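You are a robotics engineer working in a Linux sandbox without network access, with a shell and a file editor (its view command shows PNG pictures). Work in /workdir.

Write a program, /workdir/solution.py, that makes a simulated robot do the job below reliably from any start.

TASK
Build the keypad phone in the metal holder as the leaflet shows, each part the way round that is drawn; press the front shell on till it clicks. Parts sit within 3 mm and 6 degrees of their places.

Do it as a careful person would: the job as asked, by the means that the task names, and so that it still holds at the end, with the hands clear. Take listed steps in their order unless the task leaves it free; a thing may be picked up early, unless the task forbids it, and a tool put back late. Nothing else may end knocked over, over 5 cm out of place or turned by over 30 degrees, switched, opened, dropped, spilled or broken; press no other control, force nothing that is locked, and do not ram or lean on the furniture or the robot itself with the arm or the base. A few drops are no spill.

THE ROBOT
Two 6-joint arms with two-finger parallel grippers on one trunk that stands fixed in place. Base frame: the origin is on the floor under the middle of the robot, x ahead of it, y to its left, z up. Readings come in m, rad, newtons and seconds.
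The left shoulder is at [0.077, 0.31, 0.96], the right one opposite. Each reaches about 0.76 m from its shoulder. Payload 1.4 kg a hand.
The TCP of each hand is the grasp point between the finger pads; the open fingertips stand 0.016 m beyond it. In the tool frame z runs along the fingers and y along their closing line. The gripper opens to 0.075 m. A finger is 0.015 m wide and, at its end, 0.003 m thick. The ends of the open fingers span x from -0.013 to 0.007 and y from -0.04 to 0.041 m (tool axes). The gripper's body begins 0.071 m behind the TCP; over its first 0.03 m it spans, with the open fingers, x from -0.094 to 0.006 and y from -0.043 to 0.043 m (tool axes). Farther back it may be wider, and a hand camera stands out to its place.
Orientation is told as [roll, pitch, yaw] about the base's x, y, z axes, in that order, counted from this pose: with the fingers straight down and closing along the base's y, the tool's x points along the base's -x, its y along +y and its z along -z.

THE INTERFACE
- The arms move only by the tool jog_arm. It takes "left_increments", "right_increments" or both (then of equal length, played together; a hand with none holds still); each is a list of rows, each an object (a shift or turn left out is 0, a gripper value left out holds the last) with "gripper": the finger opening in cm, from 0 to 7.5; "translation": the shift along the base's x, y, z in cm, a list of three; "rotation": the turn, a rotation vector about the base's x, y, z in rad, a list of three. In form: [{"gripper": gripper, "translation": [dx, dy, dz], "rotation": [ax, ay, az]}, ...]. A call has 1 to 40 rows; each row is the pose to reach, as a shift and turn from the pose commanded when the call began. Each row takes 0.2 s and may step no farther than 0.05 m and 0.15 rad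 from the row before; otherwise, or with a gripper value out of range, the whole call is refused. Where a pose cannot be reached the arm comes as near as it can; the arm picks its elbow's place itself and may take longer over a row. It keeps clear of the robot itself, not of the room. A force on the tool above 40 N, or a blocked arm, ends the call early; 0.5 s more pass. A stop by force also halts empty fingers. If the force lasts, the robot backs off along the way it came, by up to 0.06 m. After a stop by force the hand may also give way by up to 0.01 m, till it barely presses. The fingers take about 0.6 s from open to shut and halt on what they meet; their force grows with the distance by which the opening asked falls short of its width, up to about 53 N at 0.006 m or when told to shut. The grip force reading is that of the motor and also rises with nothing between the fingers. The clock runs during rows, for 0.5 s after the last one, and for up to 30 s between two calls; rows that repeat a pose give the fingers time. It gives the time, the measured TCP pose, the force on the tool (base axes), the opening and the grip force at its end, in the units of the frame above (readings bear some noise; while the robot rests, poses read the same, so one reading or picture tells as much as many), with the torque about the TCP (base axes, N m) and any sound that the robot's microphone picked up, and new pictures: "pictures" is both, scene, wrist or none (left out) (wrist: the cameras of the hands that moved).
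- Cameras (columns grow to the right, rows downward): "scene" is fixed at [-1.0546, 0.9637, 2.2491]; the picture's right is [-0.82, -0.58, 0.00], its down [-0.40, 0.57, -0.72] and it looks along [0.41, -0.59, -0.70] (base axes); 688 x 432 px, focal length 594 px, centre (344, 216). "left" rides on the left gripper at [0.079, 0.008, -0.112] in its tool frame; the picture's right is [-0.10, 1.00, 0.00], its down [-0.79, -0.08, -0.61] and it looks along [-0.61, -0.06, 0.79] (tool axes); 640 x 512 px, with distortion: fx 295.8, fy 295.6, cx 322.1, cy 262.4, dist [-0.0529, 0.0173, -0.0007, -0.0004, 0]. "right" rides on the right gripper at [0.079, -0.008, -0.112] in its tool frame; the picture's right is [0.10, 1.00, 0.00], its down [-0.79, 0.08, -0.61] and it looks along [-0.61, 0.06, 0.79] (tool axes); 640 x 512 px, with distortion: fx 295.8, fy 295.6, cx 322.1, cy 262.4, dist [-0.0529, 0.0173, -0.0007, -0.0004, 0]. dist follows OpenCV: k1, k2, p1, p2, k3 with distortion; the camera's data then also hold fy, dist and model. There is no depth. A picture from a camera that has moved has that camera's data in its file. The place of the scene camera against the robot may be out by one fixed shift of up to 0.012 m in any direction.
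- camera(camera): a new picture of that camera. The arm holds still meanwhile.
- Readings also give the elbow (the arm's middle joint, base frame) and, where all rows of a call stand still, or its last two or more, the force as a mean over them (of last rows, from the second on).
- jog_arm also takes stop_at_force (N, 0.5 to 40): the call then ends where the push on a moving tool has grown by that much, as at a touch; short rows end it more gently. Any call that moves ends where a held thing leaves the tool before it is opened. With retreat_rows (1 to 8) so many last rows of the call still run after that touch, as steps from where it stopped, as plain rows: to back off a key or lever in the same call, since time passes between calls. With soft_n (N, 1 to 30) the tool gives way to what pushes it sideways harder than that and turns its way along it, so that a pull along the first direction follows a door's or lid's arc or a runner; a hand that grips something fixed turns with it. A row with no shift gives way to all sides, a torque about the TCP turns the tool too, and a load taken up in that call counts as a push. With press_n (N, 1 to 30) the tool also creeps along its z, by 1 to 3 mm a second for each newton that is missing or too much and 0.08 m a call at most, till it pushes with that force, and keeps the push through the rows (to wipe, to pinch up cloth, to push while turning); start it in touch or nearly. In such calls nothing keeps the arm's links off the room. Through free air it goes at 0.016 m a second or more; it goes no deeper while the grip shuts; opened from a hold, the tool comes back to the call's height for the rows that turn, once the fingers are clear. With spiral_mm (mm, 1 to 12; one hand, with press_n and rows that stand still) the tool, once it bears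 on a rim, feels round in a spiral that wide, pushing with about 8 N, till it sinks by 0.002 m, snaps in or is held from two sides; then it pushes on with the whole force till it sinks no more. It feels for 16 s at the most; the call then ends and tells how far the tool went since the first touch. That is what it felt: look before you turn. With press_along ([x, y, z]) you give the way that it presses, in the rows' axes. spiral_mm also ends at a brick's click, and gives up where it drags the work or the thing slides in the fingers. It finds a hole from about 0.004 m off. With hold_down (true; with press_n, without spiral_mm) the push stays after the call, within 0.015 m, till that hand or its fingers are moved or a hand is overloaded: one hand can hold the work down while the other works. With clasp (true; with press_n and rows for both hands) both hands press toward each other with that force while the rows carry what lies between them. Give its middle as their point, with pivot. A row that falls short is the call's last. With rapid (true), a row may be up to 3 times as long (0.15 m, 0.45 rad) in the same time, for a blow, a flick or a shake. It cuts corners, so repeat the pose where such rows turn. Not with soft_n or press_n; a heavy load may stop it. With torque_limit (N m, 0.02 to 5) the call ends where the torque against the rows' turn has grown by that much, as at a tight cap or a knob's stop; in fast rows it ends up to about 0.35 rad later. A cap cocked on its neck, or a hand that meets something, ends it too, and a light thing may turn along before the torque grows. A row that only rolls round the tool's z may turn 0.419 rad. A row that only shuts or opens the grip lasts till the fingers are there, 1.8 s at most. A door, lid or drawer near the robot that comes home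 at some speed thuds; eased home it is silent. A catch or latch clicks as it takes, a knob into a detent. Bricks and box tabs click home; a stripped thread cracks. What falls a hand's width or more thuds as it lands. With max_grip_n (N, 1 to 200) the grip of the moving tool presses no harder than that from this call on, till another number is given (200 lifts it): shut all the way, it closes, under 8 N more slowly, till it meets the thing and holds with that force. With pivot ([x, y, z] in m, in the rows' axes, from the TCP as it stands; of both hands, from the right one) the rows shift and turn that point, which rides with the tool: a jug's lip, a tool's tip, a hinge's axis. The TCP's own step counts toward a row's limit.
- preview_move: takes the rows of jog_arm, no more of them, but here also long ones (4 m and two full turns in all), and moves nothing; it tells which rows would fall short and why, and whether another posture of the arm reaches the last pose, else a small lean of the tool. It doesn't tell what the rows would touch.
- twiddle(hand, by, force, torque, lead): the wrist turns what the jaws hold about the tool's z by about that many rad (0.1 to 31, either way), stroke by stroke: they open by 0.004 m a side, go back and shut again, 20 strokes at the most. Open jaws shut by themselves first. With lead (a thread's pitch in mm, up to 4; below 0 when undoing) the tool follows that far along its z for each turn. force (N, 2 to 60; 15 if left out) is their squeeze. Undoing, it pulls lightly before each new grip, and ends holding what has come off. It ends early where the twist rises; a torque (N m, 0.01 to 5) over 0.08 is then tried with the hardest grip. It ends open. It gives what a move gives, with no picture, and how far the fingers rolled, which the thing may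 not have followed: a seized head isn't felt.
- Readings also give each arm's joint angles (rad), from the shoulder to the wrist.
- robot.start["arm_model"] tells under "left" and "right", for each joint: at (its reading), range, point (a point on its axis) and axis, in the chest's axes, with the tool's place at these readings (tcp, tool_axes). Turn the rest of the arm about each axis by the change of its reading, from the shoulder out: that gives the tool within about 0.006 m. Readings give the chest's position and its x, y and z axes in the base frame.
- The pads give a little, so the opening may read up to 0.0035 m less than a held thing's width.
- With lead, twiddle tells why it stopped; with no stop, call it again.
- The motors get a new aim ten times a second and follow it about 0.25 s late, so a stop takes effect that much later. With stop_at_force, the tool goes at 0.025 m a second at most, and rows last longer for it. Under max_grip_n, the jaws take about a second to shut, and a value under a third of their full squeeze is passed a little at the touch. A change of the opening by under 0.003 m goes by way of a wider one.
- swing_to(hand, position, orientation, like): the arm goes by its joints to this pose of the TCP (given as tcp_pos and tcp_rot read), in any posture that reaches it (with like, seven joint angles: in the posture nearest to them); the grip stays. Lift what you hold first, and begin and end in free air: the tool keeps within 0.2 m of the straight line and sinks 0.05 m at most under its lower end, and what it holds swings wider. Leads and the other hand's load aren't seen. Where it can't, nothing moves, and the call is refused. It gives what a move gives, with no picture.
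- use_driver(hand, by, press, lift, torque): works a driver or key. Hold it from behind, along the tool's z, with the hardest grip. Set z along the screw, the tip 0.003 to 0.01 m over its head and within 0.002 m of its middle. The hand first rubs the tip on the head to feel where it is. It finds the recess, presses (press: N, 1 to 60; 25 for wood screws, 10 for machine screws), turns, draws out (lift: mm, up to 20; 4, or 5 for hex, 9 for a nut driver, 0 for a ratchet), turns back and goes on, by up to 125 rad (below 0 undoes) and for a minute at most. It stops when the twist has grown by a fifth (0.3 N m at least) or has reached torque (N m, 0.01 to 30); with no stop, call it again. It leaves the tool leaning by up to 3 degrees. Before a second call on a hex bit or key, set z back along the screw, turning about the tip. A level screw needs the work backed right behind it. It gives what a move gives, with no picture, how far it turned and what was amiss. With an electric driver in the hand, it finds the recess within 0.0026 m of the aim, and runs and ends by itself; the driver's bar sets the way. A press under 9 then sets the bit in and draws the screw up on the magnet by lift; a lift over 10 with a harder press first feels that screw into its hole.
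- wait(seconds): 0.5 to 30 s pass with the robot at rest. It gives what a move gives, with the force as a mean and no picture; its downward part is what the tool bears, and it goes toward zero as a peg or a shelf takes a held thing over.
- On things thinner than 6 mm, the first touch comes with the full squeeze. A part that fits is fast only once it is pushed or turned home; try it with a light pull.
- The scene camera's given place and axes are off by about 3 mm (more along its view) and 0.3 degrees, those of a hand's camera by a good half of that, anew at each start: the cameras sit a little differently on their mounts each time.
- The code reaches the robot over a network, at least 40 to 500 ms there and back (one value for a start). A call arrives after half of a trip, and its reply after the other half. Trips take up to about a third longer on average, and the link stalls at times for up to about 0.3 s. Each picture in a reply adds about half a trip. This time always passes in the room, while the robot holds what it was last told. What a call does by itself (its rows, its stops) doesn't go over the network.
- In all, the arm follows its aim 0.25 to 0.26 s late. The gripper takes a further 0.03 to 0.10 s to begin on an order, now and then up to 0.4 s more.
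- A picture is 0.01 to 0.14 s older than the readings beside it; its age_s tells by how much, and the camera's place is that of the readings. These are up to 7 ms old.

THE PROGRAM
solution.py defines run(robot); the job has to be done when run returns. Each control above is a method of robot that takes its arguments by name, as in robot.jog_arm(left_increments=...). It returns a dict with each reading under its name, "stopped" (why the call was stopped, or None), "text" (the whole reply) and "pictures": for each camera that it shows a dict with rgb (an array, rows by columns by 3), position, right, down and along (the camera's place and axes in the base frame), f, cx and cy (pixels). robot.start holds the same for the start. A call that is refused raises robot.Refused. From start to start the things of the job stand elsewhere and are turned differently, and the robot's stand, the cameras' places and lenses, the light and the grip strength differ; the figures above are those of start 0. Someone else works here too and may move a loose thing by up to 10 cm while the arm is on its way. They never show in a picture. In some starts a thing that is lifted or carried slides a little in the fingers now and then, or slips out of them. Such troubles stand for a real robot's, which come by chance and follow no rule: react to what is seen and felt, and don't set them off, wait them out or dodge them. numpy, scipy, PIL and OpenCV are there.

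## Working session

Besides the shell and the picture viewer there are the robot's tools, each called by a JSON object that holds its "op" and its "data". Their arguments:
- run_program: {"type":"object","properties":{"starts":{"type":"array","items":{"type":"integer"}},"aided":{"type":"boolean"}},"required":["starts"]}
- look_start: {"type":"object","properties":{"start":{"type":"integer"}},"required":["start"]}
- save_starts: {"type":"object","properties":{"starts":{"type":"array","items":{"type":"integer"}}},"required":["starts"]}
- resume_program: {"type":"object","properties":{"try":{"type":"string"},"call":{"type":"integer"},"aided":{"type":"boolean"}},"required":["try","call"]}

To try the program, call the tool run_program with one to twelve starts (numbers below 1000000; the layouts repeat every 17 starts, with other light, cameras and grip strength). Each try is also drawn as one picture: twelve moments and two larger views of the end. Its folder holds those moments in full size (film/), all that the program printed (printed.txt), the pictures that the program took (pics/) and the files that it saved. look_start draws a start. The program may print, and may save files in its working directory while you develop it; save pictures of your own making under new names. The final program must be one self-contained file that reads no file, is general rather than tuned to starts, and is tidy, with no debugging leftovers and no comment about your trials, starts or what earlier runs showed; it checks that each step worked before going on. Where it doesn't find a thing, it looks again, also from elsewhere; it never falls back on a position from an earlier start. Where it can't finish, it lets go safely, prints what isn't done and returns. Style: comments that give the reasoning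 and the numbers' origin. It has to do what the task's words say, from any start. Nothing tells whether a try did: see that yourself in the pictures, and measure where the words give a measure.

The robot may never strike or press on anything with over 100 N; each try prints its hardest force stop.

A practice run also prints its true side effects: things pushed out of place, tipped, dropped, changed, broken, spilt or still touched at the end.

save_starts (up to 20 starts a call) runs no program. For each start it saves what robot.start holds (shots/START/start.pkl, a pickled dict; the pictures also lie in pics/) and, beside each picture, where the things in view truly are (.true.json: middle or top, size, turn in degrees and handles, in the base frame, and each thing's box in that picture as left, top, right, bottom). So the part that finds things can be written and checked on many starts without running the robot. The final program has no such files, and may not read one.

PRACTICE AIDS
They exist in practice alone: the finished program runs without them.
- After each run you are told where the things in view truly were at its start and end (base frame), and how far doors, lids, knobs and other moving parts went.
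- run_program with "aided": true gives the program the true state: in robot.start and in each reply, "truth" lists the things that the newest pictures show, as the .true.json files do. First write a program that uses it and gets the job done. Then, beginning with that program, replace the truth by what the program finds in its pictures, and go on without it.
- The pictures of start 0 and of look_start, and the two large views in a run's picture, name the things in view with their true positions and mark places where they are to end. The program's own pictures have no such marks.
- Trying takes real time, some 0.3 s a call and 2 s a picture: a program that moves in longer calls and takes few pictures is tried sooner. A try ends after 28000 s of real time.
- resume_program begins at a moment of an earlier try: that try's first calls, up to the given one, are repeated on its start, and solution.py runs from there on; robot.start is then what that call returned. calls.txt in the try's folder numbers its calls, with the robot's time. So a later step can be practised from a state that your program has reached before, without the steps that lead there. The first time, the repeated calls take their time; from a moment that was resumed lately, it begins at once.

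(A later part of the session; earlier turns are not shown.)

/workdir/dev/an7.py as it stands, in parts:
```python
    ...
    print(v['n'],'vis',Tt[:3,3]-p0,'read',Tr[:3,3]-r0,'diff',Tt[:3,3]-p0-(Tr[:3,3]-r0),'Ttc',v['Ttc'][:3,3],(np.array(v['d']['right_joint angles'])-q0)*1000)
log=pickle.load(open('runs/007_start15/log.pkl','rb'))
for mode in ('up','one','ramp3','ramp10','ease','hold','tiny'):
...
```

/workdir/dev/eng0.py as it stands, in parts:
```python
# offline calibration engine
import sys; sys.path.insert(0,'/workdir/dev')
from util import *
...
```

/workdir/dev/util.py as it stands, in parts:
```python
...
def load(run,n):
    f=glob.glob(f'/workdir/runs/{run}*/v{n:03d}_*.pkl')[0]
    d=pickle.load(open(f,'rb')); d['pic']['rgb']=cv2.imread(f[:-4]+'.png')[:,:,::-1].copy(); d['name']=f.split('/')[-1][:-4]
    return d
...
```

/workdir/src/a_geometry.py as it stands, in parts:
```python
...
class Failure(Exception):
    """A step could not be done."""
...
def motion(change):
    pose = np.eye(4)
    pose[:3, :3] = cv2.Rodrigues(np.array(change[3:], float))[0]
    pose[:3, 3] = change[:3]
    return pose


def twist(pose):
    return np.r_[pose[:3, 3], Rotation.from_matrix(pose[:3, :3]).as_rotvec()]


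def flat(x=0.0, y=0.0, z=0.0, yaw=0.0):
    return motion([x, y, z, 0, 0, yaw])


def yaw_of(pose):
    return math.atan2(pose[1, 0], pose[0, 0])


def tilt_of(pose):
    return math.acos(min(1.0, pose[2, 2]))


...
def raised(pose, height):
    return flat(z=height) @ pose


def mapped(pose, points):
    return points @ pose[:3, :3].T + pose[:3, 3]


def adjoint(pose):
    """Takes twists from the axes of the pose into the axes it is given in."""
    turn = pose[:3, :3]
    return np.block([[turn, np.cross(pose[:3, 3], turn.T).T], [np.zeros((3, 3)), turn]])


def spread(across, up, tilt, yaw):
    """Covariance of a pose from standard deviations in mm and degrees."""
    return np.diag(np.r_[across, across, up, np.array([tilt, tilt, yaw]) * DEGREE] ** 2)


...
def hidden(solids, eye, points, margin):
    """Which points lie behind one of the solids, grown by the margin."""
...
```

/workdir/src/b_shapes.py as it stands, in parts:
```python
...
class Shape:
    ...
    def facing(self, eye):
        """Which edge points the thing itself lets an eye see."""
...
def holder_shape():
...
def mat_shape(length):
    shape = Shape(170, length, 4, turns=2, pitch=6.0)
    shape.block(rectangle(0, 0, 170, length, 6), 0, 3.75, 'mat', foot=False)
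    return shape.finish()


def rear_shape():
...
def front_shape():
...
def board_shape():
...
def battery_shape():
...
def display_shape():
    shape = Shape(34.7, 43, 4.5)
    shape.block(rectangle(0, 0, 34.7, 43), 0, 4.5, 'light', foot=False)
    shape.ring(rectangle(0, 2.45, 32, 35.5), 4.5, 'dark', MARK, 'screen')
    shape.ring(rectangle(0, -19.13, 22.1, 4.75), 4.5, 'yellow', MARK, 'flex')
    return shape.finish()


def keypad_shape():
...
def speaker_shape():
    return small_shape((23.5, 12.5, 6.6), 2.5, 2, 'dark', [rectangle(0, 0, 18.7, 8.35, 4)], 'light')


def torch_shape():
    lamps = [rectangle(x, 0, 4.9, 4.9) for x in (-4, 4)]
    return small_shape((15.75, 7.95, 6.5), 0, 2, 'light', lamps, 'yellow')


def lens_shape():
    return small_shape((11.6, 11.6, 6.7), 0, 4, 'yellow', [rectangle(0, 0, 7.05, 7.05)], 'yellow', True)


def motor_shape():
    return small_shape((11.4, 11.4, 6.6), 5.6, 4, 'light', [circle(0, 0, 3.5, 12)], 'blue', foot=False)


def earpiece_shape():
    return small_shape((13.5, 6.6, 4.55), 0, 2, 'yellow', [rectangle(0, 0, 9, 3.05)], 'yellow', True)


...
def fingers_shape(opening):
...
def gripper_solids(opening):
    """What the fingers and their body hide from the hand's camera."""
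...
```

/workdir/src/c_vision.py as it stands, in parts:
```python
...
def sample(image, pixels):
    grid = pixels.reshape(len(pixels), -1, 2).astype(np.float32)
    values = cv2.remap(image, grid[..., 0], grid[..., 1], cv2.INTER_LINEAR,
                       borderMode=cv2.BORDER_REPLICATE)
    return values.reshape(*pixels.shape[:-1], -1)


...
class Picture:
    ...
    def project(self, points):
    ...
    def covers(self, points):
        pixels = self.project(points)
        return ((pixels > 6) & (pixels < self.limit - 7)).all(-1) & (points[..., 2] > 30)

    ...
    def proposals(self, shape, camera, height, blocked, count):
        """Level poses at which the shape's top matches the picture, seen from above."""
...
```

```bash
cd /workdir; cat > src/d_arm.py <<'E'
# --------------------------------------------------------------------------
# One Kalman filter for all poses and for the arms' errors.
# --------------------------------------------------------------------------

class Estimate:
    """A pose or a list of numbers, and its slot in the filter."""

    def __init__(self, value, slot):
        self.value, self.slot = value, slot

    def nudge(self, change):
        self.value = self.value @ motion(change) if self.value.ndim == 2 else self.value + change


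class Filter:
    def __init__(self):
        self.covariance = np.zeros((0, 0))
        self.estimates = []

    def add(self, value, covariance):
        size = len(self.covariance)
        estimate = Estimate(value, slice(size, size + len(covariance)))
        self.covariance = np.pad(self.covariance, (0, len(covariance)))
        self.loosen(estimate, covariance)
        self.estimates.append(estimate)
        return estimate

    def rows(self, estimate, block=np.eye(6)):
        rows = np.zeros((len(block), len(self.covariance)))
        rows[:, estimate.slot] = block
        return rows

    def doubt(self, rows):
        return rows @ self.covariance @ rows.T

    def loosen(self, estimate, covariance):
        self.covariance[estimate.slot, estimate.slot] += covariance

    def recast(self, estimate, value, rows):
        """Gives the estimate a new value whose error follows from the old errors by rows."""
        estimate.value = value
        self.covariance[estimate.slot] = rows @ self.covariance
        self.covariance[:, estimate.slot] = self.covariance @ rows.T

    def reset(self, estimate, value, covariance):
        self.recast(estimate, value, 0 * self.rows(estimate))
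        self.loosen(estimate, covariance)

    def update(self, predict, measured, weights, pull):
        """Takes in normal equations for a twist from a measured pose.

        predict() gives that pose as the estimates have it, and its rows.
        """
        total = np.zeros(len(self.covariance))
        for _ in range(3):
            pose, rows = predict()
            gain = self.covariance @ rows.T @ inv(np.eye(6) + weights @ self.doubt(rows))
            change = gain @ (pull + weights @ (twist(inv(pose) @ measured) + rows @ total)) - total
            total += change
            for estimate in self.estimates:
                estimate.nudge(change[estimate.slot])
        self.covariance -= gain @ weights @ rows @ self.covariance
        self.covariance = (self.covariance + self.covariance.T) / 2


# --------------------------------------------------------------------------
# The arms.
# --------------------------------------------------------------------------

FINGERS_DOWN = np.diag([-1.0, 1.0, -1.0, 1.0])
TRANSIT = 812.0          # TCP height at which a held part clears all things by 15 mm
# Friction holds a joint until its command is this far off (rad). A joint lands
# to a few tenths of a mm only if it always comes from the same side, so every
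# move backs off by the whole dead band and this run-up, and then eases in.
DEAD_BAND = np.array([0.006, 0.008, 0.006, 0.006, 0.015, 0.008])
RUN_UP = np.array([0.003, 0.003, 0.003, 0.004, 0.005, 0.006])
# What the smooth error model leaves unexplained: backlash, mostly.
WOBBLE = spread(0.9, 0.9, 0.22, 0.22)


class Stopped(Failure):
    """The robot ended a move early."""


class Chain:
    """Kinematics from the robot's own arm model."""

    def __init__(self, start, side):
        model, moving = start['arm_model'][side], [0, 1, 3, 4, 5, 6]
        chest = np.array(start['chest position'])
        self.mirror = 1 if side == 'right' else -1
        self.at, self.limits, self.axes = (np.array(model[key])[moving] for key in ('at', 'range', 'axis'))
        self.axes /= norm(self.axes, axis=1, keepdims=True)
        self.points = 1000 * (np.array(model['point'])[moving] + chest)
        self.tool = flat(*1000 * (model['tcp'] + chest))
        self.tool[:3, :3] = Rotation.from_matrix(np.transpose(model['tool_axes'])).as_matrix()
        self.wrist = mapped(inv(self.tool), self.points[3])

    def forward(self, joints):
        """The tool's pose, and its twist for a turn of each joint."""
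        pose, points, axes = np.eye(4), [], []
        for point, axis, angle in zip(self.points, self.axes, joints - self.at):
            points.append(mapped(pose, point))
            axes.append(pose[:3, :3] @ axis)
            turn = motion(np.r_[0, 0, 0, axis * angle])
            turn[:3, 3] = point - turn[:3, :3] @ point
            pose = pose @ turn
        pose = pose @ self.tool
        shifts = np.cross(axes, pose[:3, 3] - np.array(points))
        return pose, np.hstack([shifts @ pose[:3, :3], np.array(axes) @ pose[:3, :3]]).T

    def heading(self, pose):
        """Bearing of the arm, and the hand's yaw counted on from it without a jump."""
        outward = mapped(pose, self.wrist) - self.points[0]
        bearing = math.atan2(outward[1], outward[0])
        return bearing, bearing + math.remainder(math.atan2(-pose[0, 1], pose[1, 1]) - bearing, math.tau)

    def inverse(self, pose):
        """Joint angles for a pose with the fingers downward; None if it is out of reach."""
        bearing, yaw = self.heading(pose)
        joints = np.array([self.mirror * bearing, 0.6, 1.4, 0.9, 1.57, self.mirror * (bearing - yaw)])
        for _ in range(16):
            reached, rates = self.forward(joints)
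            error = twist(inv(reached) @ pose)
            if np.abs(error).max() < 1e-4:
                return joints
            step = np.linalg.solve(rates.T @ rates + 1e-7 * np.eye(6), rates.T @ error)
            joints += step * min(1, 0.5 / np.abs(step).max())
            if joints[2] < 0.03:
                break
        return None

    def slack(self, joints):
        """How far the nearest joint is from its limit."""
        if joints is None:
            return -1.0
        return min((joints - self.limits[:, 0]).min(), (self.limits[:, 1] - joints).min())


class Arm:
    def __init__(self, robot, side, kalman):
        self.robot, self.side, self.kalman = robot, side, kalman
        self.chain = Chain(robot.start, side)
        self.reading = self.read(robot.start)
        self.opening = 1000 * robot.start[side + '_grip_width']
        self.command = self.reading
        self.sag = np.zeros(6)       # command less reading in the middle of the dead bands
        self.reply = robot.start
        # The readings are off by joint offsets, by bending under the arm's weight
        # and by offsets of the shoulder and of the tool, which has most of the 2
        # to 6 degrees. The camera is off its told place by some 2 mm.
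        sigmas = [0.012] * 9 + [4] * 3 + [0.006] * 3 + [5] * 3 + [0.05] * 3
        self.errors = kalman.add(np.zeros(len(sigmas)), np.diag(sigmas) ** 2)
        self.wobble = kalman.add(np.zeros(6), WOBBLE)
        data = robot.start['pictures'][side]
        camera = flat(*1000 * np.array(data['position']))
        camera[:3, :3] = Rotation.from_matrix(np.c_[data['right'], data['down'], data['along']]).as_matrix()
        self.mount = kalman.add(inv(self.reading) @ camera, spread(2, 2, 0.2, 0.2))
        self.effects = self.error_effects(self.reading)

    def read(self, reply):
        pose = flat(*1000 * np.array(reply[self.side + '_tcp_pos']))
        pose[:3, :3] = Rotation.from_euler('xyz', reply[self.side + '_tcp_rot']).as_matrix()
        return pose @ FINGERS_DOWN

    def joints(self, pose):
        joints = self.chain.inverse(pose)
        if joints is None:
            raise Failure(f'the {self.side} arm cannot reach')
        return joints

    def error_effects(self, pose):
        """Twist of the tool for each of the arm's errors."""
        rates = self.chain.forward(self.joints(pose))[1]
        levers = (pose[:3, :3] @ rates[:3, 1:4])[2] / 400     # weight's lever about the pitch joints
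        shoulder = adjoint(inv(pose) @ flat(*self.chain.points[0]))
        return np.hstack([rates, rates[:, 1:4] * levers, shoulder, np.eye(6)])

    def tool(self):
        """Where the tool truly is, and the filter's rows for that."""
        pose = self.reading @ motion(self.effects @ self.errors.value + self.wobble.value)
        return pose, self.kalman.rows(self.errors, self.effects) + self.kalman.rows(self.wobble)

    def camera(self):
        pose, rows = self.tool()
        return pose @ self.mount.value, adjoint(inv(self.mount.value)) @ rows + self.kalman.rows(self.mount)

    def memory(self, pose):
        """The share of the wobble that stays on the way to a reading."""
        way = twist(inv(self.reading) @ pose)
        length = norm(way[:3]) + 100 * norm(way[3:])
        return math.exp(-length / 60) * (0.995 if length < 0.5 else 0.93)

    def reading_for(self, goal):
        """What will be read when the tool truly is at the goal."""
        pose = goal @ inv(motion(self.effects @ self.errors.value))
        error = self.error_effects(pose) @ self.errors.value + self.memory(pose) * self.wobble.value
        return goal @ inv(motion(error))

    def follow(self, path, opening=None, look=False, **options):
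        """Sends a list of commanded poses, one a row."""
        while path:
            rows = []
            for pose in path[:40]:
                turn = twist(pose @ inv(self.command))[3:]
                if norm(turn) > 2.5:         # a rotation vector flips at pi
                    break
                rows.append({'translation': ((pose - self.command)[:3, 3] / 10).tolist(),
                             'rotation': turn.tolist()})
                if opening is not None:
                    rows[-1]['gripper'] = float(np.clip(opening / 10, 0, 7.5))
            end, path = path[len(rows) - 1], path[len(rows):]
            if look and not path:
                options['pictures'] = 'wrist'
            self.reply = self.robot.jog_arm(**{self.side + '_increments': rows}, **options)
            reading = self.read(self.reply)
            keep = self.memory(reading)
            self.kalman.recast(self.wobble, keep * self.wobble.value, keep * self.kalman.rows(self.wobble))
            self.kalman.loosen(self.wobble, (1 - keep ** 2) * WOBBLE)
            self.reading, self.effects = reading, self.error_effects(reading)
            self.opening = 1000 * self.reply[self.side + '_grip_width']
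            self.command = end
            if self.reply['stopped']:
                self.command = self.biased(reading, np.zeros(6))
                raise Stopped(self.reply['stopped'])

    def biased(self, reading, sides):
        """The command that leaves the arm at a reading, its joints coming from these sides."""
        return self.chain.forward(self.joints(reading) + self.sag + sides * DEAD_BAND)[0]

    def sinking(self, pose):
        """Joint turns for each mm straight down."""
        rates = self.chain.forward(self.joints(pose))[1]
        return np.linalg.solve(rates, np.r_[-pose[2, :3], 0, 0, 0])

    def line(self, start, end, stride=26.0):
        """Rows from pose to pose that start and end softly and keep a held part level."""
        swing = self.chain.heading(end)[1] - self.chain.heading(start)[1]
        rest = twist(inv(start) @ flat(yaw=-swing) @ end)[3:]
        way = end[:3, 3] - start[:3, 3]
        # The fastest row is 1.5 times the mean, and must stay under 50 mm and 0.15 rad.
        count = math.ceil(max(norm(way) / stride, (abs(swing) + norm(rest)) / 0.09, 1))
        path = []
        for k in np.arange(1, count + 1) / count:
            share = k * k * (3 - 2 * k)
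            pose = flat(yaw=share * swing) @ start @ motion(np.r_[0, 0, 0, share * rest])
            pose[:3, 3] = start[:3, 3] + share * way
            path.append(pose)
        return path

    def rise(self, height):
        """Rows straight up. The first takes up the dead bands, or the tool would swerve."""
        sinking = self.sinking(self.reading)
        start = self.biased(self.reading, -np.sign(sinking) * (np.abs(sinking) > 3e-4))
        first = min(height, 12.0)
        path = [start] + self.line(start, raised(start, first), 4)
        return path + (self.line(path[-1], raised(start, height)) if height > first else [])

    def go(self, goal, opening=None, look=True):
        """Brings the tool truly to the goal: by the transit height if it is far."""
        reading = self.reading_for(goal)
        sinking = self.sinking(reading)
        # The joints that going down does not move get fixed sides.
        sides = np.where(np.abs(sinking) > 3e-4, np.sign(sinking), [1, 1, 1, 1, -1, 1])
        joints = self.joints(reading) + self.sag + sides * DEAD_BAND
        run_up = -sides * (2 * DEAD_BAND + RUN_UP) - 1.5 * sinking
        approach = [self.chain.forward(joints + share * run_up)[0]
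                    for share in (1, 0.55, 0.3, 0.17, 0.09, 0.045, 0.02, 0)]
        way = reading - self.reading
        path = [self.command]
        if norm(way[:2, 3]) > 20 or norm(way[:3, :3]) > 0.35:
            if self.reading[2, 3] < TRANSIT:
                path += self.rise(TRANSIT - self.reading[2, 3])
            path += self.line(path[-1], raised(approach[0], max(0, TRANSIT - reading[2, 3])))
        elif way[2, 3] > 8:
            path += self.rise(way[2, 3])
        path += self.line(path[-1], approach[0])
        self.follow(path[1:] + approach, opening, look)
        # What the command was ahead of the reading tells the sag for the next move.
        arrived = self.joints(self.reading)
        self.sag = np.clip(joints - arrived - sides * DEAD_BAND, -0.04, 0.04)
        self.command = self.chain.forward(arrived + self.sag + sides * DEAD_BAND)[0]

    def sink(self, depth, look=True):
        """Goes on straight down after go(), with no joint turning back."""
        shares = (0.3, 0.55, 0.75, 0.88, 0.96, 1, 1)
        self.follow([raised(self.command, -depth * share) for share in shares], look=look)

    def grip(self, opening, look=False, **options):
        self.follow([self.command] * 2, opening, look, **options)


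E
cat > src/e_world.py <<'E'
# --------------------------------------------------------------------------
# What is where.
# --------------------------------------------------------------------------

class Thing:
    def __init__(self, name, shape, height=STAND, lying=(6, 2)):
        self.name, self.shape = name, shape
        self.height = height         # where its underside is expected,
        self.lying = lying           # and how sure that and its levelness are (mm, degrees)
        self.estimate = None         # its pose in the room, or in the hand that holds it
        self.known = False
        self.hand = None
        self.fit = None              # the fit that confirmed it in the last picture


class World:
    def __init__(self, robot, things):
        self.kalman = Filter()
        self.arms = [Arm(robot, side, self.kalman) for side in ('left', 'right')]
        self.things = things
        for thing in things:
            thing.estimate = self.kalman.add(np.eye(4), np.eye(6))
        self.arm = self.picture = None       # the newest picture, and whose it is

    def locate(self, thing):
        pose, rows = thing.estimate.value, self.kalman.rows(thing.estimate)
        if thing.hand is None:
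            return pose, rows
        tool, tool_rows = thing.hand.tool()
        return tool @ pose, rows + adjoint(inv(pose)) @ tool_rows

    def pose(self, thing):
        return self.locate(thing)[0]

    def relative(self, base, thing):
        """A thing's pose and rows in the axes of a (pose, rows) pair."""
        pose, rows = self.locate(thing)
        pose = inv(base[0]) @ pose
        return pose, rows - adjoint(inv(pose)) @ base[1]

    def hand_over(self, thing, hand):
        """From now on the thing moves with this hand; with None, it stays where it is."""
        self.kalman.recast(thing.estimate, *(self.relative(hand.tool(), thing) if hand else self.locate(thing)))
        thing.hand = hand

    def neighbours(self, pose, distance, but):
        return [thing for thing in self.things if thing.known and thing is not but and
                norm((self.pose(thing) - pose)[:2, 3]) < distance + norm(thing.shape.size[:2]) / 2]

    def visibility(self, thing, pose):
        """A function that tells which of the thing's edge points the newest picture shows."""
        camera, shape = self.arm.camera()[0], thing.shape
        screens = [(gripper_solids(self.arm.opening), self.arm.mount.value, 1.5)]
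        for other in self.neighbours(camera @ pose, norm(shape.size[:2]) / 2 + 50, thing):
            screens.append((other.shape.solids, inv(self.pose(other)) @ camera, 0.4))

        def visible(pose):
            points = mapped(pose, shape.points)
            shown = shape.facing(inv(pose)[:3, 3]) & self.picture.covers(points)
            points *= 1 - 2 / norm(points, axis=1, keepdims=True)    # clear of what it lies on
            for solids, frame, margin in screens:
                shown[shown] = ~hidden(solids, frame[:3, 3], mapped(frame, points[shown]), margin)
            return np.flatnonzero(shown)
        return visible

    def fit_floor(self, shape, pose):
        """The errors of a fit that no number of edge points averages away."""
        distance, size = norm(pose[:3, 3]), norm(shape.size[:2])
        blur = 0.25 * distance / self.picture.focal[0]
        ray = pose[:3, 3] @ pose[:3, :3] / distance
        floor = np.diag([blur] * 3 + [2.5 * blur / size] * 3) ** 2
        floor[:3, :3] += np.outer(ray, ray) * (1.5 * blur * distance / size) ** 2
        return floor

    def take_in(self, fit, shape, predict):
        soften = inv(np.eye(6) + fit.weights @ self.fit_floor(shape, fit.pose))
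        self.kalman.update(predict, fit.pose, soften @ fit.weights, soften @ fit.pull)

    def track(self, thing, leeway=None):
        """Fits a known thing where it is expected; with leeway, a little way from there."""
        def predict():
            return self.relative(self.arm.camera(), thing)
        expected, rows = predict()
        if norm(expected[:3, 3]) > 330 + thing.shape.size[1]:
            return False
        doubt = self.kalman.doubt(rows) + self.fit_floor(thing.shape, expected)
        extra = np.zeros((6, 6)) if leeway is None else leeway
        fit = self.picture.fit(thing.shape, expected, doubt + extra, self.visibility(thing, expected))
        if fit is None or len(fit.found) < 10 or fit.share < 0.55 or fit.cost > 25:
            return False
        self.kalman.loosen(thing.estimate, extra)
        self.take_in(fit, thing.shape, predict)
        thing.fit = fit
        return True

    def look(self, arm):
        """Takes in the picture that came with the arm's last move, large things first."""
        self.arm, self.picture = arm, Picture(arm.reply['pictures'][arm.side])
        for thing in self.things:
            thing.fit = None
        for thing in sorted(self.things, key=lambda thing: -len(thing.shape.points)):
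            if thing.known and thing.hand in (None, arm):
                self.track(thing)

    def calibrate(self):
        """The open fingers in the picture tell how the camera sits on the hand."""
        mount, shape = self.arm.mount, fingers_shape(self.arm.opening)

        def predict():
            return inv(mount.value), -adjoint(mount.value) @ self.kalman.rows(mount)
        expected, rows = predict()
        doubt = self.kalman.doubt(rows) + self.fit_floor(shape, expected)
        fit = self.picture.fit(shape, expected, doubt, lambda pose: np.arange(len(shape.points)))
        if fit and fit.share > 0.7:
            self.take_in(fit, shape, predict)
            return True
        return False

    def plausible(self, thing, fit):
        """Whether a fit is good enough to take for the thing, found anew."""
        shape = thing.shape
        if (fit.share < 0.68 or min(fit.shares.values()) < 0.4 or len(fit.shares) < len(shape.groups)
                or len(fit.shown) < 0.55 * shape.facing(inv(fit.pose)[:3, 3]).sum() or fit.cost > 20):
            return False
        if thing.name == 'keypad':       # the mended phone has the same keys in a green shell
            around = np.array([(x, y, 4) for x in (-22.5, 22.5) for y in range(-20, 21, 5)])
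            colours = sample(self.picture.log, self.picture.project(mapped(fit.pose, around)))
            return np.median(colours @ CUES['green']) < 0.2
        return True

    def seek(self, thing, within=lambda pose: True):
        """Searches the whole of the newest picture for a thing."""
        camera, camera_rows = self.arm.camera()
        shape, picture = thing.shape, self.picture
        blocked = np.zeros(picture.rgb.shape[:2], np.float32)
        for side in (-1, 1):
            finger = np.r_[FINGER_POINTS, [(x, y, -60) for x in (9, -60) for y in (0, 26)]]
            finger = (finger + [0, self.arm.opening / 2, 0]) * [1, side, 1]
            pixels = picture.project(mapped(inv(self.arm.mount.value), finger))
            cv2.fillConvexPoly(blocked, cv2.convexHull(pixels.astype(np.int32)), 1)
        blocked = cv2.dilate(blocked, np.ones((7, 7)))
        prior = spread(15, *thing.lying, 15)
        poses = picture.proposals(shape, camera, thing.height, blocked, 5)
        if shape.turns == 1:             # the outline alone may have got the ends mixed up
            poses += [pose @ flat(yaw=math.pi) for pose in poses[:2]]
        best = None
        for pose in filter(within, poses):
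            expected = inv(camera) @ pose
            unsure = self.kalman.doubt(adjoint(inv(expected)) @ camera_rows)
            # The proposal is where the picture shows the thing, whatever its distance.
            ray = expected[:3, 3] @ expected[:3, :3] / norm(expected[:3, 3])
            scope = spread(0.4 + norm(shape.size) / 80, 0.1, thing.lying[1] / 2, 3)
            scope[:3, :3] += np.outer(ray, ray) * (thing.lying[0] ** 2 + unsure[2, 2]) / 2
            scope[3:5, 3:5] += unsure[3:5, 3:5]
            fit = picture.fit(shape, expected, prior + unsure, self.visibility(thing, expected), scope)
            if fit and self.plausible(thing, fit) and (best is None or fit.merit > best.merit):
                best = fit
        if best is None:
            return False
        found = camera @ best.pose
        self.kalman.reset(thing.estimate, flat(*found[:2, 3], thing.height, yaw_of(found)), prior)
        thing.known, thing.hand, thing.fit = True, None, best
        self.take_in(best, shape, lambda: self.relative(self.arm.camera(), thing))
        return True


E
cat > src/f_job.py <<'E'
def hand_pose(x, y, z, yaw=0.0, lean=0.0):
    return flat(x, y, z, yaw) @ motion([0, 0, 0, 0, -lean, 0]) @ FINGERS_DOWN


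class Job:
    def __init__(self, robot):
        fixed = (0.1, 0.05)
        self.holder = Thing('holder', holder_shape(), PLATE, fixed)
        self.mats = [Thing('left mat', mat_shape(270), TABLE, fixed), Thing('right mat', mat_shape(290), TABLE, fixed)]
        self.parts = [Thing('front shell', front_shape(), MAT + 2, (5, 4)), Thing('main board', board_shape()), Thing('rear shell', rear_shape(), STAND, (6, 10)),
                      Thing('battery', battery_shape()), Thing('keypad', keypad_shape()), Thing('display', display_shape()),
                      Thing('loudspeaker', speaker_shape()), Thing('torch', torch_shape()), Thing('rear camera', lens_shape()),
                      Thing('motor', motor_shape()), Thing('earpiece', earpiece_shape())]
        self.world = World(robot, [self.holder] + self.mats + self.parts)

    def park(self, arm):
        arm.go(hand_pose(280, -430 * arm.chain.mirror, 920), look=False)


def run(robot):
    job = Job(robot)
    left, right = job.world.arms
    job.park(right)
    for arm in (left, right):
        for x, y, lean in ((270, 150, 0), (390, 170, 0.05), (500, 150, 0.3), (450, 20, 0.2), (330, 30, 0.0), (330, 260, 0), (480, 260, 0.25)):
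            arm.go(hand_pose(x, -y * arm.chain.mirror, 885, 0, lean), 75)
        job.park(arm)
    if PROBE:
        for lean in (0, 0.3, 0.6):
            for y in (-100, -200, -300):
                right.go(hand_pose(400, y, 850, 0, lean), look=False)
                r = robot.preview_move(right_increments=[{'translation': [0, 0, -8]}] + [{'translation': [-10 - 0.7 * k, 0, -8]} for k in range(30)])
                print(lean, y, right.command[:3, 3], r['text'][:700])
PROBE = False
E
cat > dev/addon.py <<'E'


# ---- development only ----
import pickle, sys, time, traceback
class Recorder:
    def __init__(s, robot):
        s.robot = robot; s.start = robot.start; s.Refused = robot.Refused; s.n = 0; s.f = open('log.pkl', 'wb'); s.dump('start', {}, robot.start)
    def dump(s, name, k, r):
        r = dict(r); r['pictures'] = {h: {a: b for a, b in p.items() if a != 'rgb'} for h, p in r.get('pictures', {}).items()}
        pickle.dump((s.n, name, k, r, time.time()), s.f); s.f.flush()
    def __getattr__(s, name):
        def call(**k):
            r = getattr(s.robot, name)(**k); s.n += 1; s.dump(name, k, r); return r
        return call
_run = run
def run(robot):
    t = time.time()
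    try: _run(Recorder(robot))
    except Exception: traceback.print_exc(file=sys.stdout)
    print('real seconds', round(time.time() - t))
E
cat > dev/mk.sh <<'E'
#!/bin/bash
cd /workdir; cat src/*.py > dev/main.py; cat dev/main.py dev/addon.py > solution.py; python -c "import ast;ast.parse(open('solution.py').read())"
E
chmod +x dev/mk.sh; dev/mk.sh; cd dev; python - <<'E'
from main import *
import pickle,time
class R:
    start=pickle.load(open('/workdir/shots/3/start.pkl','rb'))
t=time.time(); j=Job(R); print(time.time()-t)
for a in j.world.arms:
    print(a.joints(a.reading),R.start[a.side+'_joint angles'],a.chain.wrist)
    for x, y, lean in ((270, 150, 0), (390, 170, 0.05), (500, 150, 0.3), (450, 20, 0.2), (330, 30, 0.0), (330, 260, 0), (480, 260, 0.25),(280,430,0)):
        t=time.time(); q=a.chain.inverse(hand_pose(x,-y*a.chain.mirror,885,0,lean)); print(np.round(q,2),a.chain.slack(q),time.time()-t)
    p=hand_pose(450,0,770,0,.3); print(a.sinking(p)*1000, np.round(p[:3,:3]@a.chain.forward(a.joints(p))[1][:3]))
print([(t.name,len(t.shape.points)) for t in j.world.things])
E
```

```text
0.05325198173522949
[0.3208524  0.29658464 1.5789636  1.26792697 1.56391517 0.3207838 ] [0.321, 0.297, 0.0, 1.58, 1.269, 1.566, 0.323] [ -43.78738127   -0.455402   -240.26869927]
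[0.53 0.16 2.04 0.94 1.57 0.53] 0.5929313710386034 0.0010671615600585938
[0.34 0.48 1.6  1.01 1.59 0.34] 0.5217483605150506 0.0007965564727783203
[0.33 0.69 1.27 0.9  1.67 0.32] 0.6324444535151162 0.0007846355438232422
[0.61 0.88 0.92 1.17 1.68 0.6 ] 0.36114757171861034 0.0009715557098388672
[0.71 0.59 1.43 1.12 1.57 0.71] 0.419008461253771 0.0008025169372558594
[0.13 0.24 1.95 0.96 1.57 0.13] 0.5759481521953836 0.0007779598236083984
[0.09 0.56 1.48 0.86 1.59 0.09] 0.6762561134017157 0.0007746219635009766
[-0.46  0.16  2.04  0.94  1.57 -0.46] 0.5933476172667442 0.00095367431640625
[ 1.15681574e-13  1.73241111e+00  9.56084326e-01 -2.68849543e+00
  2.74918955e-14  1.14097152e-13] [[-300. -150. -269. -192.  103.   -0.]
 [-390.  117.  210.  150.  133.  -44.]
 [  -0. -472. -256.  -23.    4.   -0.]]
[0.57655317 0.33621388 1.5256846  1.28130759 1.56605193 0.57354942] [0.576, 0.337, 0.0, 1.527, 1.281, 1.566, 0.572] [ -43.81547498    0.35033259 -240.2814421 ]
[0.53 0.16 2.04 0.94 1.57 0.53] 0.5926156978033598 0.0009903907775878906
[0.34 0.48 1.6  1.01 1.59 0.34] 0.5213430244999537 0.0007963180541992188
[0.33 0.69 1.26 0.9  1.67 0.32] 0.6318611374954086 0.0008227825164794922
[0.61 0.88 0.92 1.18 1.68 0.6 ] 0.3601016211672601 0.0009715557098388672
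[0.71 0.59 1.43 1.12 1.57 0.71] 0.4184106793205593 0.0007805824279785156
[0.13 0.24 1.95 0.96 1.57 0.13] 0.5756716190883641 0.0007758140563964844
[0.09 0.56 1.48 0.86 1.59 0.09] 0.6758761945691883 0.0007841587066650391
[-0.46  0.16  2.04  0.94  1.57 -0.46] 0.5931410506766721 0.0009570121765136719
[ 1.17566823e-13  1.73061792e+00  9.57566882e-01 -2.68818480e+00
  2.80258466e-14  1.16301083e-13] [[-300. -149. -269. -192.  103.   -0.]
 [ 390. -117. -210. -150. -133.   44.]
 [  -0. -472. -256.  -23.    4.   -0.]]
[('holder', 342), ('left mat', 154), ('right mat', 160), ('front shell', 496), ('main board', 284), ('rear shell', 492), ('battery', 204), ('keypad', 294), ('display', 168), ('loudspeaker', 136), ('torch', 88), ('rear camera', 84), ('motor', 32), ('earpiece', 72)]
```

{"op": "run_program", "data": {"starts": [0,4,16,8]}}

```text
start 0: the program ran to its end; ended at 67 s after 17 calls; force stops 0; side effects: none; picture: runs/008_start0/film.png
truly, at the start (base frame, m): rear shell middle [0.523, 0.0, 0.758], turned 158.0 degrees; small battery middle [0.386, 0.19, 0.755], turned 89.0 degrees; loudspeaker middle [0.466, 0.189, 0.755], turned -1.0 degrees; rear camera middle [0.521, 0.188, 0.755], turned -91.0 degrees; vibration motor middle [0.576, 0.187, 0.755], turned -91.0 degrees; torch module middle [0.535, 0.102, 0.755], turned -1.0 degrees; main board middle [0.483, -0.125, 0.754], turned -92.0 degrees; display module middle [0.459, -0.219, 0.754], turned 88.0 degrees; keypad middle [0.614, -0.225, 0.756], turned -92.0 degrees; front shell middle [0.638, -0.134, 0.75], turned -92.0 degrees; brown mailer left front ear middle [0.376, -0.555, 0.741], turned to -0.0 degrees (shut 90.0, open 0.0); brown mailer left inner wall middle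 [0.455, -0.481, 0.741], turned to -0.0 degrees (shut 90.0, open 0.0); brown mailer left wall top middle [0.455, -0.513, 0.741], turned to -0.0 degrees (shut 90.0, open 0.0); mended phone middle [0.455, -0.36, 0.748], turned -86.0 degrees; brown mailer left outer wall middle [0.455, -0.545, 0.741], turned to -0.0 degrees (shut 90.0, open 0.0); brown mailer front wall middle [0.375, -0.665, 0.741], turned to 0.0 degrees (shut 90.0, open 0.0)
truly, at the end (base frame, m): rear shell middle [0.523, 0.0, 0.758], turned 158.0 degrees; small battery middle [0.386, 0.19, 0.755], turned 89.0 degrees; loudspeaker middle [0.466, 0.189, 0.755], turned -1.0 degrees; rear camera middle [0.521, 0.188, 0.755], turned -91.0 degrees; vibration motor middle [0.576, 0.187, 0.755], turned -91.0 degrees; torch module middle [0.535, 0.102, 0.755], turned -1.0 degrees; main board middle [0.483, -0.125, 0.754], turned -92.0 degrees; display module middle [0.459, -0.219, 0.754], turned 88.0 degrees; keypad middle [0.614, -0.225, 0.756], turned -92.0 degrees; front shell middle [0.638, -0.134, 0.75], turned -92.0 degrees; brown mailer left front ear middle [0.376, -0.555, 0.741], turned to -0.0 degrees (shut 90.0, open 0.0); mended phone middle [0.455, -0.36, 0.748], turned -86.0 degrees; brown mailer left inner wall middle [0.455, -0.481, 0.741], turned to -0.0 degrees (shut 90.0, open 0.0); brown mailer left outer wall middle [0.455, -0.545, 0.741], turned to -0.0 degrees (shut 90.0, open 0.0); brown mailer front wall middle [0.375, -0.665, 0.741], turned to 0.0 degrees (shut 90.0, open 0.0); brown mailer middle [0.455, -0.665, 0.741], turned -90.0 degrees
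truly, parts that move: brown mailer left front ear turns from 90 (shut) to 0 (open) degrees: -0 at the start, -0 to -0 on the way, -0 at the end; brown mailer left inner wall turns from 90 (shut) to 0 (open) degrees: -0 at the start, -0 to -0 on the way, -0 at the end; brown mailer left wall top turns from 90 (shut) to 0 (open) degrees: -0 at the start, -0 to -0 on the way, -0 at the end; brown mailer left outer wall turns from 90 (shut) to 0 (open) degrees: -0 at the start, -0 to -0 on the way, -0 at the end; brown mailer front wall turns from 90 (shut) to 0 (open) degrees: 0 at the start, 0 to 0 on the way, 0 at the end
real seconds 65

start 4: the program ran to its end; ended at 68 s after 17 calls; force stops 0; side effects: none; picture: runs/008_start4/film.png
truly, at the start (base frame, m): rear shell middle [0.429, -0.018, 0.755], turned 91.0 degrees; small battery middle [0.282, 0.238, 0.755], turned 87.0 degrees; loudspeaker middle [0.361, 0.234, 0.755], turned -3.0 degrees; rear camera middle [0.416, 0.232, 0.755], turned -93.0 degrees; vibration motor middle [0.471, 0.23, 0.755], turned -93.0 degrees; torch module middle [0.428, 0.146, 0.755], turned -3.0 degrees; main board middle [0.354, -0.104, 0.754], turned -97.0 degrees; display module middle [0.322, -0.195, 0.754], turned 83.0 degrees; earpiece middle [0.396, -0.205, 0.754], turned -97.0 degrees; keypad middle [0.476, -0.215, 0.756], turned -97.0 degrees; front shell middle [0.507, -0.126, 0.75], turned -97.0 degrees; parts rest middle [0.427, -0.163, 0.746], turned -97.0 degrees; mended phone middle [0.355, -0.31, 0.748], turned -86.0 degrees; parts rest middle [0.369, 0.189, 0.746], turned -93.0 degrees; boxed charger middle [0.495, -0.31, 0.749], turned -95.0 degrees; brown mailer left inner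 wall middle [0.355, -0.431, 0.741], turned to -0.0 degrees (shut 90.0, open 0.0)
truly, at the end (base frame, m): rear shell middle [0.429, -0.018, 0.755], turned 91.0 degrees; small battery middle [0.282, 0.238, 0.755], turned 87.0 degrees; rear camera middle [0.416, 0.232, 0.755], turned -93.0 degrees; vibration motor middle [0.471, 0.23, 0.755], turned -93.0 degrees; torch module middle [0.428, 0.146, 0.755], turned -3.0 degrees; main board middle [0.354, -0.104, 0.754], turned -97.0 degrees; display module middle [0.322, -0.195, 0.754], turned 83.0 degrees; earpiece middle [0.396, -0.205, 0.754], turned -97.0 degrees; keypad middle [0.476, -0.215, 0.756], turned -97.0 degrees; front shell middle [0.507, -0.126, 0.75], turned -97.0 degrees; brown mailer left front ear middle [0.276, -0.505, 0.741], turned to -0.0 degrees (shut 90.0, open 0.0); brown mailer left inner wall middle [0.355, -0.431, 0.741], turned to -0.0 degrees (shut 90.0, open 0.0); brown mailer left wall top middle [0.355, -0.463, 0.741], turned to -0.0 degrees (shut 90.0, open 0.0); brown mailer left outer wall middle [0.355, -0.495, 0.741], turned to -0.0 degrees (shut 90.0, open 0.0); mended phone middle [0.355, -0.31, 0.748], turned -86.0 degrees; brown mailer left back ear middle [0.434, -0.505, 0.741], turned to 0.0 degrees (shut 90.0, open 0.0)
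truly, parts that move: brown mailer left inner wall turns from 90 (shut) to 0 (open) degrees: -0 at the start, -0 to -0 on the way, -0 at the end; brown mailer left front ear turns from 90 (shut) to 0 (open) degrees: -0 at the start, -0 to -0 on the way, -0 at the end; brown mailer left wall top turns from 90 (shut) to 0 (open) degrees: -0 at the start, -0 to -0 on the way, -0 at the end; brown mailer left outer wall turns from 90 (shut) to 0 (open) degrees: -0 at the start, -0 to -0 on the way, -0 at the end; brown mailer left back ear turns from 90 (shut) to 0 (open) degrees: 0 at the start, 0 to 0 on the way, 0 at the end; brown mailer left lid wing turns from 90 (shut) to 0 (open) degrees: 0 at the start, 0 to 0 on the way, 0 at the end; brown mailer front wall turns from 90 (shut) to 0 (open) degrees: 0 at the start, 0 to 0 on the way, 0 at the end
real seconds 65

start 16: the program ran to its end; ended at 71 s after 17 calls; force stops 0; side effects: none; picture: runs/008_start16/film.png
truly, at the start (base frame, m): rear shell middle [0.46, -0.114, 0.758], turned -177.0 degrees; small battery middle [0.401, 0.167, 0.755], turned 92.0 degrees; loudspeaker middle [0.481, 0.17, 0.755], turned 2.0 degrees; rear camera middle [0.536, 0.172, 0.755], turned -88.0 degrees; vibration motor middle [0.591, 0.174, 0.755], turned -88.0 degrees; torch module middle [0.554, 0.088, 0.755], turned 2.0 degrees; main board middle [0.43, -0.135, 0.754], turned -90.0 degrees; display module middle [0.41, -0.23, 0.754], turned 90.0 degrees; earpiece middle [0.485, -0.23, 0.754], turned -90.0 degrees; keypad middle [0.565, -0.23, 0.756], turned -90.0 degrees; front shell middle [0.574, -0.169, 0.75], turned 93.0 degrees; parts rest middle [0.51, -0.185, 0.746], turned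 -90.0 degrees; mended phone middle [0.455, -0.36, 0.748], turned -86.0 degrees; boxed charger middle [0.595, -0.36, 0.749], turned -95.0 degrees; brown mailer left inner wall middle [0.455, -0.481, 0.741], turned to -0.0 degrees (shut 90.0, open 0.0); parts rest middle [0.493, 0.126, 0.746], turned -88.0 degrees
truly, at the end (base frame, m): rear shell middle [0.46, -0.114, 0.758], turned -177.0 degrees; small battery middle [0.401, 0.167, 0.755], turned 92.0 degrees; loudspeaker middle [0.481, 0.17, 0.755], turned 2.0 degrees; rear camera middle [0.536, 0.172, 0.755], turned -88.0 degrees; vibration motor middle [0.591, 0.174, 0.755], turned -88.0 degrees; torch module middle [0.554, 0.088, 0.755], turned 2.0 degrees; main board middle [0.43, -0.135, 0.754], turned -90.0 degrees; display module middle [0.41, -0.23, 0.754], turned 90.0 degrees; keypad middle [0.565, -0.23, 0.756], turned -90.0 degrees; front shell middle [0.574, -0.169, 0.75], turned 93.0 degrees; brown mailer left front ear middle [0.376, -0.555, 0.741], turned to -0.0 degrees (shut 90.0, open 0.0); mended phone middle [0.455, -0.36, 0.748], turned -86.0 degrees; brown mailer left inner wall middle [0.455, -0.481, 0.741], turned to -0.0 degrees (shut 90.0, open 0.0); brown mailer left outer wall middle [0.455, -0.545, 0.741], turned to -0.0 degrees (shut 90.0, open 0.0); brown mailer front wall middle [0.375, -0.665, 0.741], turned to 0.0 degrees (shut 90.0, open 0.0); brown mailer left back ear middle [0.534, -0.555, 0.741], turned to 0.0 degrees (shut 90.0, open 0.0)
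truly, parts that move: brown mailer left inner wall turns from 90 (shut) to 0 (open) degrees: -0 at the start, -0 to -0 on the way, -0 at the end; brown mailer left front ear turns from 90 (shut) to 0 (open) degrees: -0 at the start, -0 to -0 on the way, -0 at the end; brown mailer left wall top turns from 90 (shut) to 0 (open) degrees: -0 at the start, -0 to -0 on the way, -0 at the end; brown mailer left outer wall turns from 90 (shut) to 0 (open) degrees: -0 at the start, -0 to -0 on the way, -0 at the end; brown mailer front wall turns from 90 (shut) to 0 (open) degrees: 0 at the start, 0 to 0 on the way, 0 at the end; brown mailer left back ear turns from 90 (shut) to 0 (open) degrees: 0 at the start, 0 to 0 on the way, 0 at the end
real seconds 66

start 8: the program ran to its end; ended at 66 s after 17 calls; force stops 0; side effects: none; picture: runs/008_start8/film.png
truly, at the start (base frame, m): rear shell middle [0.439, -0.028, 0.757], turned 82.0 degrees; small battery middle [0.365, 0.14, 0.755], turned 90.0 degrees; loudspeaker middle [0.445, 0.14, 0.755], turned 0.0 degrees; rear camera middle [0.5, 0.14, 0.755], turned -90.0 degrees; vibration motor middle [0.555, 0.14, 0.755], turned -90.0 degrees; torch module middle [0.515, 0.055, 0.755], turned 0.0 degrees; main board middle [0.408, -0.218, 0.754], turned -93.0 degrees; display module middle [0.383, -0.311, 0.754], turned 87.0 degrees; earpiece middle [0.458, -0.315, 0.754], turned -93.0 degrees; keypad middle [0.538, -0.32, 0.756], turned -93.0 degrees; front shell middle [0.563, -0.229, 0.75], turned -93.0 degrees; parts rest middle [0.485, -0.272, 0.746], turned -93.0 degrees; mended phone middle [0.405, -0.41, 0.748], turned -86.0 degrees; boxed charger middle [0.545, -0.41, 0.749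], turned -95.0 degrees; brown mailer left inner wall middle [0.405, -0.531, 0.741], turned to -0.0 degrees (shut 90.0, open 0.0); parts rest middle [0.455, 0.095, 0.746], turned -90.0 degrees
truly, at the end (base frame, m): rear shell middle [0.439, -0.028, 0.757], turned 82.0 degrees; small battery middle [0.365, 0.14, 0.755], turned 90.0 degrees; loudspeaker middle [0.445, 0.14, 0.755], turned 0.0 degrees; rear camera middle [0.5, 0.14, 0.755], turned -90.0 degrees; vibration motor middle [0.555, 0.14, 0.755], turned -90.0 degrees; torch module middle [0.515, 0.055, 0.755], turned 0.0 degrees; main board middle [0.408, -0.218, 0.754], turned -93.0 degrees; display module middle [0.383, -0.311, 0.754], turned 87.0 degrees; keypad middle [0.538, -0.32, 0.756], turned -93.0 degrees; front shell middle [0.563, -0.229, 0.75], turned -93.0 degrees; mended phone middle [0.405, -0.41, 0.748], turned -86.0 degrees; brown mailer left inner wall middle [0.405, -0.531, 0.741], turned to -0.0 degrees (shut 90.0, open 0.0); brown mailer left front ear middle [0.326, -0.605, 0.741], turned to -0.0 degrees (shut 90.0, open 0.0); brown mailer left wall top middle [0.405, -0.563, 0.741], turned to -0.0 degrees (shut 90.0, open 0.0); brown mailer left outer wall middle [0.405, -0.595, 0.741], turned to -0.0 degrees (shut 90.0, open 0.0); parts rest middle [0.485, -0.272, 0.746], turned -93.0 degrees
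truly, parts that move: brown mailer left inner wall turns from 90 (shut) to 0 (open) degrees: -0 at the start, -0 to -0 on the way, -0 at the end; brown mailer left wall top turns from 90 (shut) to 0 (open) degrees: -0 at the start, -0 to -0 on the way, -0 at the end; brown mailer left front ear turns from 90 (shut) to 0 (open) degrees: -0 at the start, -0 to -0 on the way, -0 at the end; brown mailer left outer wall turns from 90 (shut) to 0 (open) degrees: -0 at the start, -0 to -0 on the way, -0 at the end; brown mailer left back ear turns from 90 (shut) to 0 (open) degrees: 0 at the start, 0 to 0 on the way, 0 at the end
real seconds 64
```

```bash
ls /workdir/runs
```

```text
002_start1
003_start13
004_start13
005_start15
006_start15
007_start15
008_start0
008_start16
008_start4
008_start8
```

```bash
cd /workdir; cat > dev/replay.py <<'E'
import pickle, glob, json, sys, time, cv2, numpy as np
sys.path.insert(0,'/workdir/dev')
np.set_printoptions(precision=2,suppress=True,linewidth=190)
def read_log(run):
    d=glob.glob(f'/workdir/runs/{run}')[0]; L=[]
    with open(d+'/log.pkl','rb') as f:
        while True:
            try: L.append(pickle.load(f))
            except EOFError: break
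    return d,L
class End(BaseException): pass
class Replay:
    class Refused(Exception): pass
    def __init__(s,run):
        s.d,s.L=read_log(run); s.n=0; s.start=s.reply(0)
    def reply(s,n):
        k,name,kw,r,t=s.L[n]; r=dict(r)
        r['pictures']={h:dict(p,rgb=cv2.imread(f'{s.d}/pics/{k:03d}_{h}.png')[:,:,::-1].copy()) for h,p in r['pictures'].items()}
        return r
    def __getattr__(s,name):
        if name.startswith('_'): raise AttributeError(name)
        def call(**k):
            s.n+=1
            if s.n>=len(s.L): raise End('log ends')
            kk=s.L[s.n][2]
            if s.L[s.n][1]!=name or set(kk)!=set(k): raise End(f'diverged at {s.n}: {set(kk)} vs {set(k)}')
            return s.reply(s.n)
        return call
NAMES={'rear shell':'rear shell','small battery':'battery','loudspeaker':'loudspeaker','rear camera':'rear camera','vibration motor':'motor','torch module':'torch','main board':'main board','display module':'display','earpiece':'earpiece','keypad':'keypad','front shell':'front shell'}
def truth(start):
    T={}
    for f in glob.glob(f'/workdir/shots/{start%17}/pics/*.true.json'):
        for t in json.load(open(f))['things']:
            if t['name'] in NAMES: T[NAMES[t['name']]]=t
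    return T
def overlay(world,scale=2,things=None):
    from main import mapped,inv
    pic=world.picture; im=cv2.resize(pic.rgb.astype(np.uint8),None,fx=scale,fy=scale,interpolation=cv2.INTER_CUBIC)
    cam=inv(world.arm.camera()[0])
    for t in things or world.things:
        if not t.known: continue
        pose=cam@world.pose(t); shown=world.visibility(t,pose)(pose)
        if not len(shown): continue
        for i,p in zip(shown,pic.project(mapped(pose,t.shape.points[shown]))):
            c=(255,255,0) if t.fit is None else (0,255,0) if i in t.fit.found else (255,0,255)
            u=np.round((p+.5)*scale-.5).astype(int); im[u[1],u[0]]=c
            if scale>1: im[u[1]:u[1]+2,u[0]:u[0]+2]=c
    return im
def save(f,im): cv2.imwrite(f,np.ascontiguousarray(im[:,:,::-1]))
def tile(ims,c):
    h=max(i.shape[0] for i in ims); w=max(i.shape[1] for i in ims); r=(len(ims)+c-1)//c
    M=np.zeros((h*r,w*c,3),np.uint8)
    for k,i in enumerate(ims): M[(k//c)*h:(k//c)*h+i.shape[0],(k%c)*w:(k%c)*w+i.shape[1]]=i
    return M
E
cat > dev/t_survey.py <<'E'
from replay import *
from main import *
import main
run=sys.argv[1]; R=Replay(run); job=Job(R); w=job.world; left,right=w.arms; ims=[]
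job.park(right)
for arm in (left,right):
    for k,(x,y,lean) in enumerate(((270, 150, 0), (390, 170, 0.05), (500, 150, 0.3), (450, 20, 0.2), (330, 30, 0.0), (330, 260, 0), (480, 260, 0.25))):
        arm.go(hand_pose(x,-y*arm.chain.mirror,885,0,lean),75); t=time.time()
        w.look(arm); ok=w.calibrate(); t1=time.time()-t
        s=' '.join(f'{t.name[:7]}:{t.fit.share:.2f}/{t.fit.cost:.0f}' for t in w.things if t.fit); new=''
        for th in [job.holder]+job.parts[:3]+job.mats+job.parts[3:]:
            within=(lambda p:p[1,3]>30) if th is job.mats[0] else (lambda p:p[1,3]<30) if th is job.mats[1] else (lambda p:True)
            if not th.known and w.seek(th,within): new+=f' {th.name[:7]}:{th.fit.share:.2f},{min(th.fit.shares.values()):.2f}/{th.fit.cost:.0f}'
        print(arm.side[0],k,ok,f'{t1:.1f} {time.time()-t:.1f}s',s,'| NEW',new)
        ims.append(overlay(w,1))
    job.park(arm)
T=truth(int(run.split('start')[1]))
for th in w.things:
    if not th.known: print(th.name,'MISSING'); continue
    p,rows=w.locate(th); t=T.get(th.name)
    print(f'{th.name:12s}',p[:3,3],round(yaw_of(p)/DEGREE,1),round(tilt_of(p)/DEGREE,1),'sd z',np.sqrt(w.kalman.doubt(rows)[2,2]).round(2),t and (t['centre'][:2],t['foot_top_z'][0],t['yaw'],t['tilt']))
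save('/tmp/a.png',tile(ims[:4]+ims[7:12],3))
E
python dev/t_survey.py 008_start0
```

```text
l 0 True 0.0 12.3s  | NEW  main bo:0.91,0.88/2 battery:0.93,0.88/1 display:0.74,0.46/0 loudspe:0.95,0.92/2[ WARN:0@12.606] global loadsave.cpp:275 findDecoder imread_('/workdir/runs/008_start0/pics/003_left.png'): can't open/read file: check file path/integrity
Traceback (most recent call last):
  File "/workdir/dev/t_survey.py", line 8, in <module>
    arm.go(hand_pose(x,-y*arm.chain.mirror,885,0,lean),75); t=time.time()
    ~~~~~~^^^^^^^^^^^^^^^^^^^^^^^^^^^^^^^^^^^^^^^^^^^^^^^^
  File "/workdir/dev/main.py", line 830, in go
    self.follow(path[1:] + approach, opening, look)
    ~~~~~~~~~~~^^^^^^^^^^^^^^^^^^^^^^^^^^^^^^^^^^^^
  File "/workdir/dev/main.py", line 767, in follow
    self.reply = self.robot.jog_arm(**{self.side + '_increments': rows}, **options)
                 ~~~~~~~~~~~~~~~~~~^^^^^^^^^^^^^^^^^^^^^^^^^^^^^^^^^^^^^^^^^^^^^^^^
  File "/workdir/dev/replay.py", line 27, in call
    return s.reply(s.n)
           ~~~~~~~^^^^^
  File "/workdir/dev/replay.py", line 18, in reply
    r['pictures']={h:dict(p,rgb=cv2.imread(f'{s.d}/pics/{k:03d}_{h}.png')[:,:,::-1].copy()) for h,p in r['pictures'].items()}
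                                ~~~~~~~~~~~~~~~~~~~~~~~~~~~~~~~~~~~~~~~~~^^^^^^^^^^
TypeError: 'NoneType' object is not subscriptable
```

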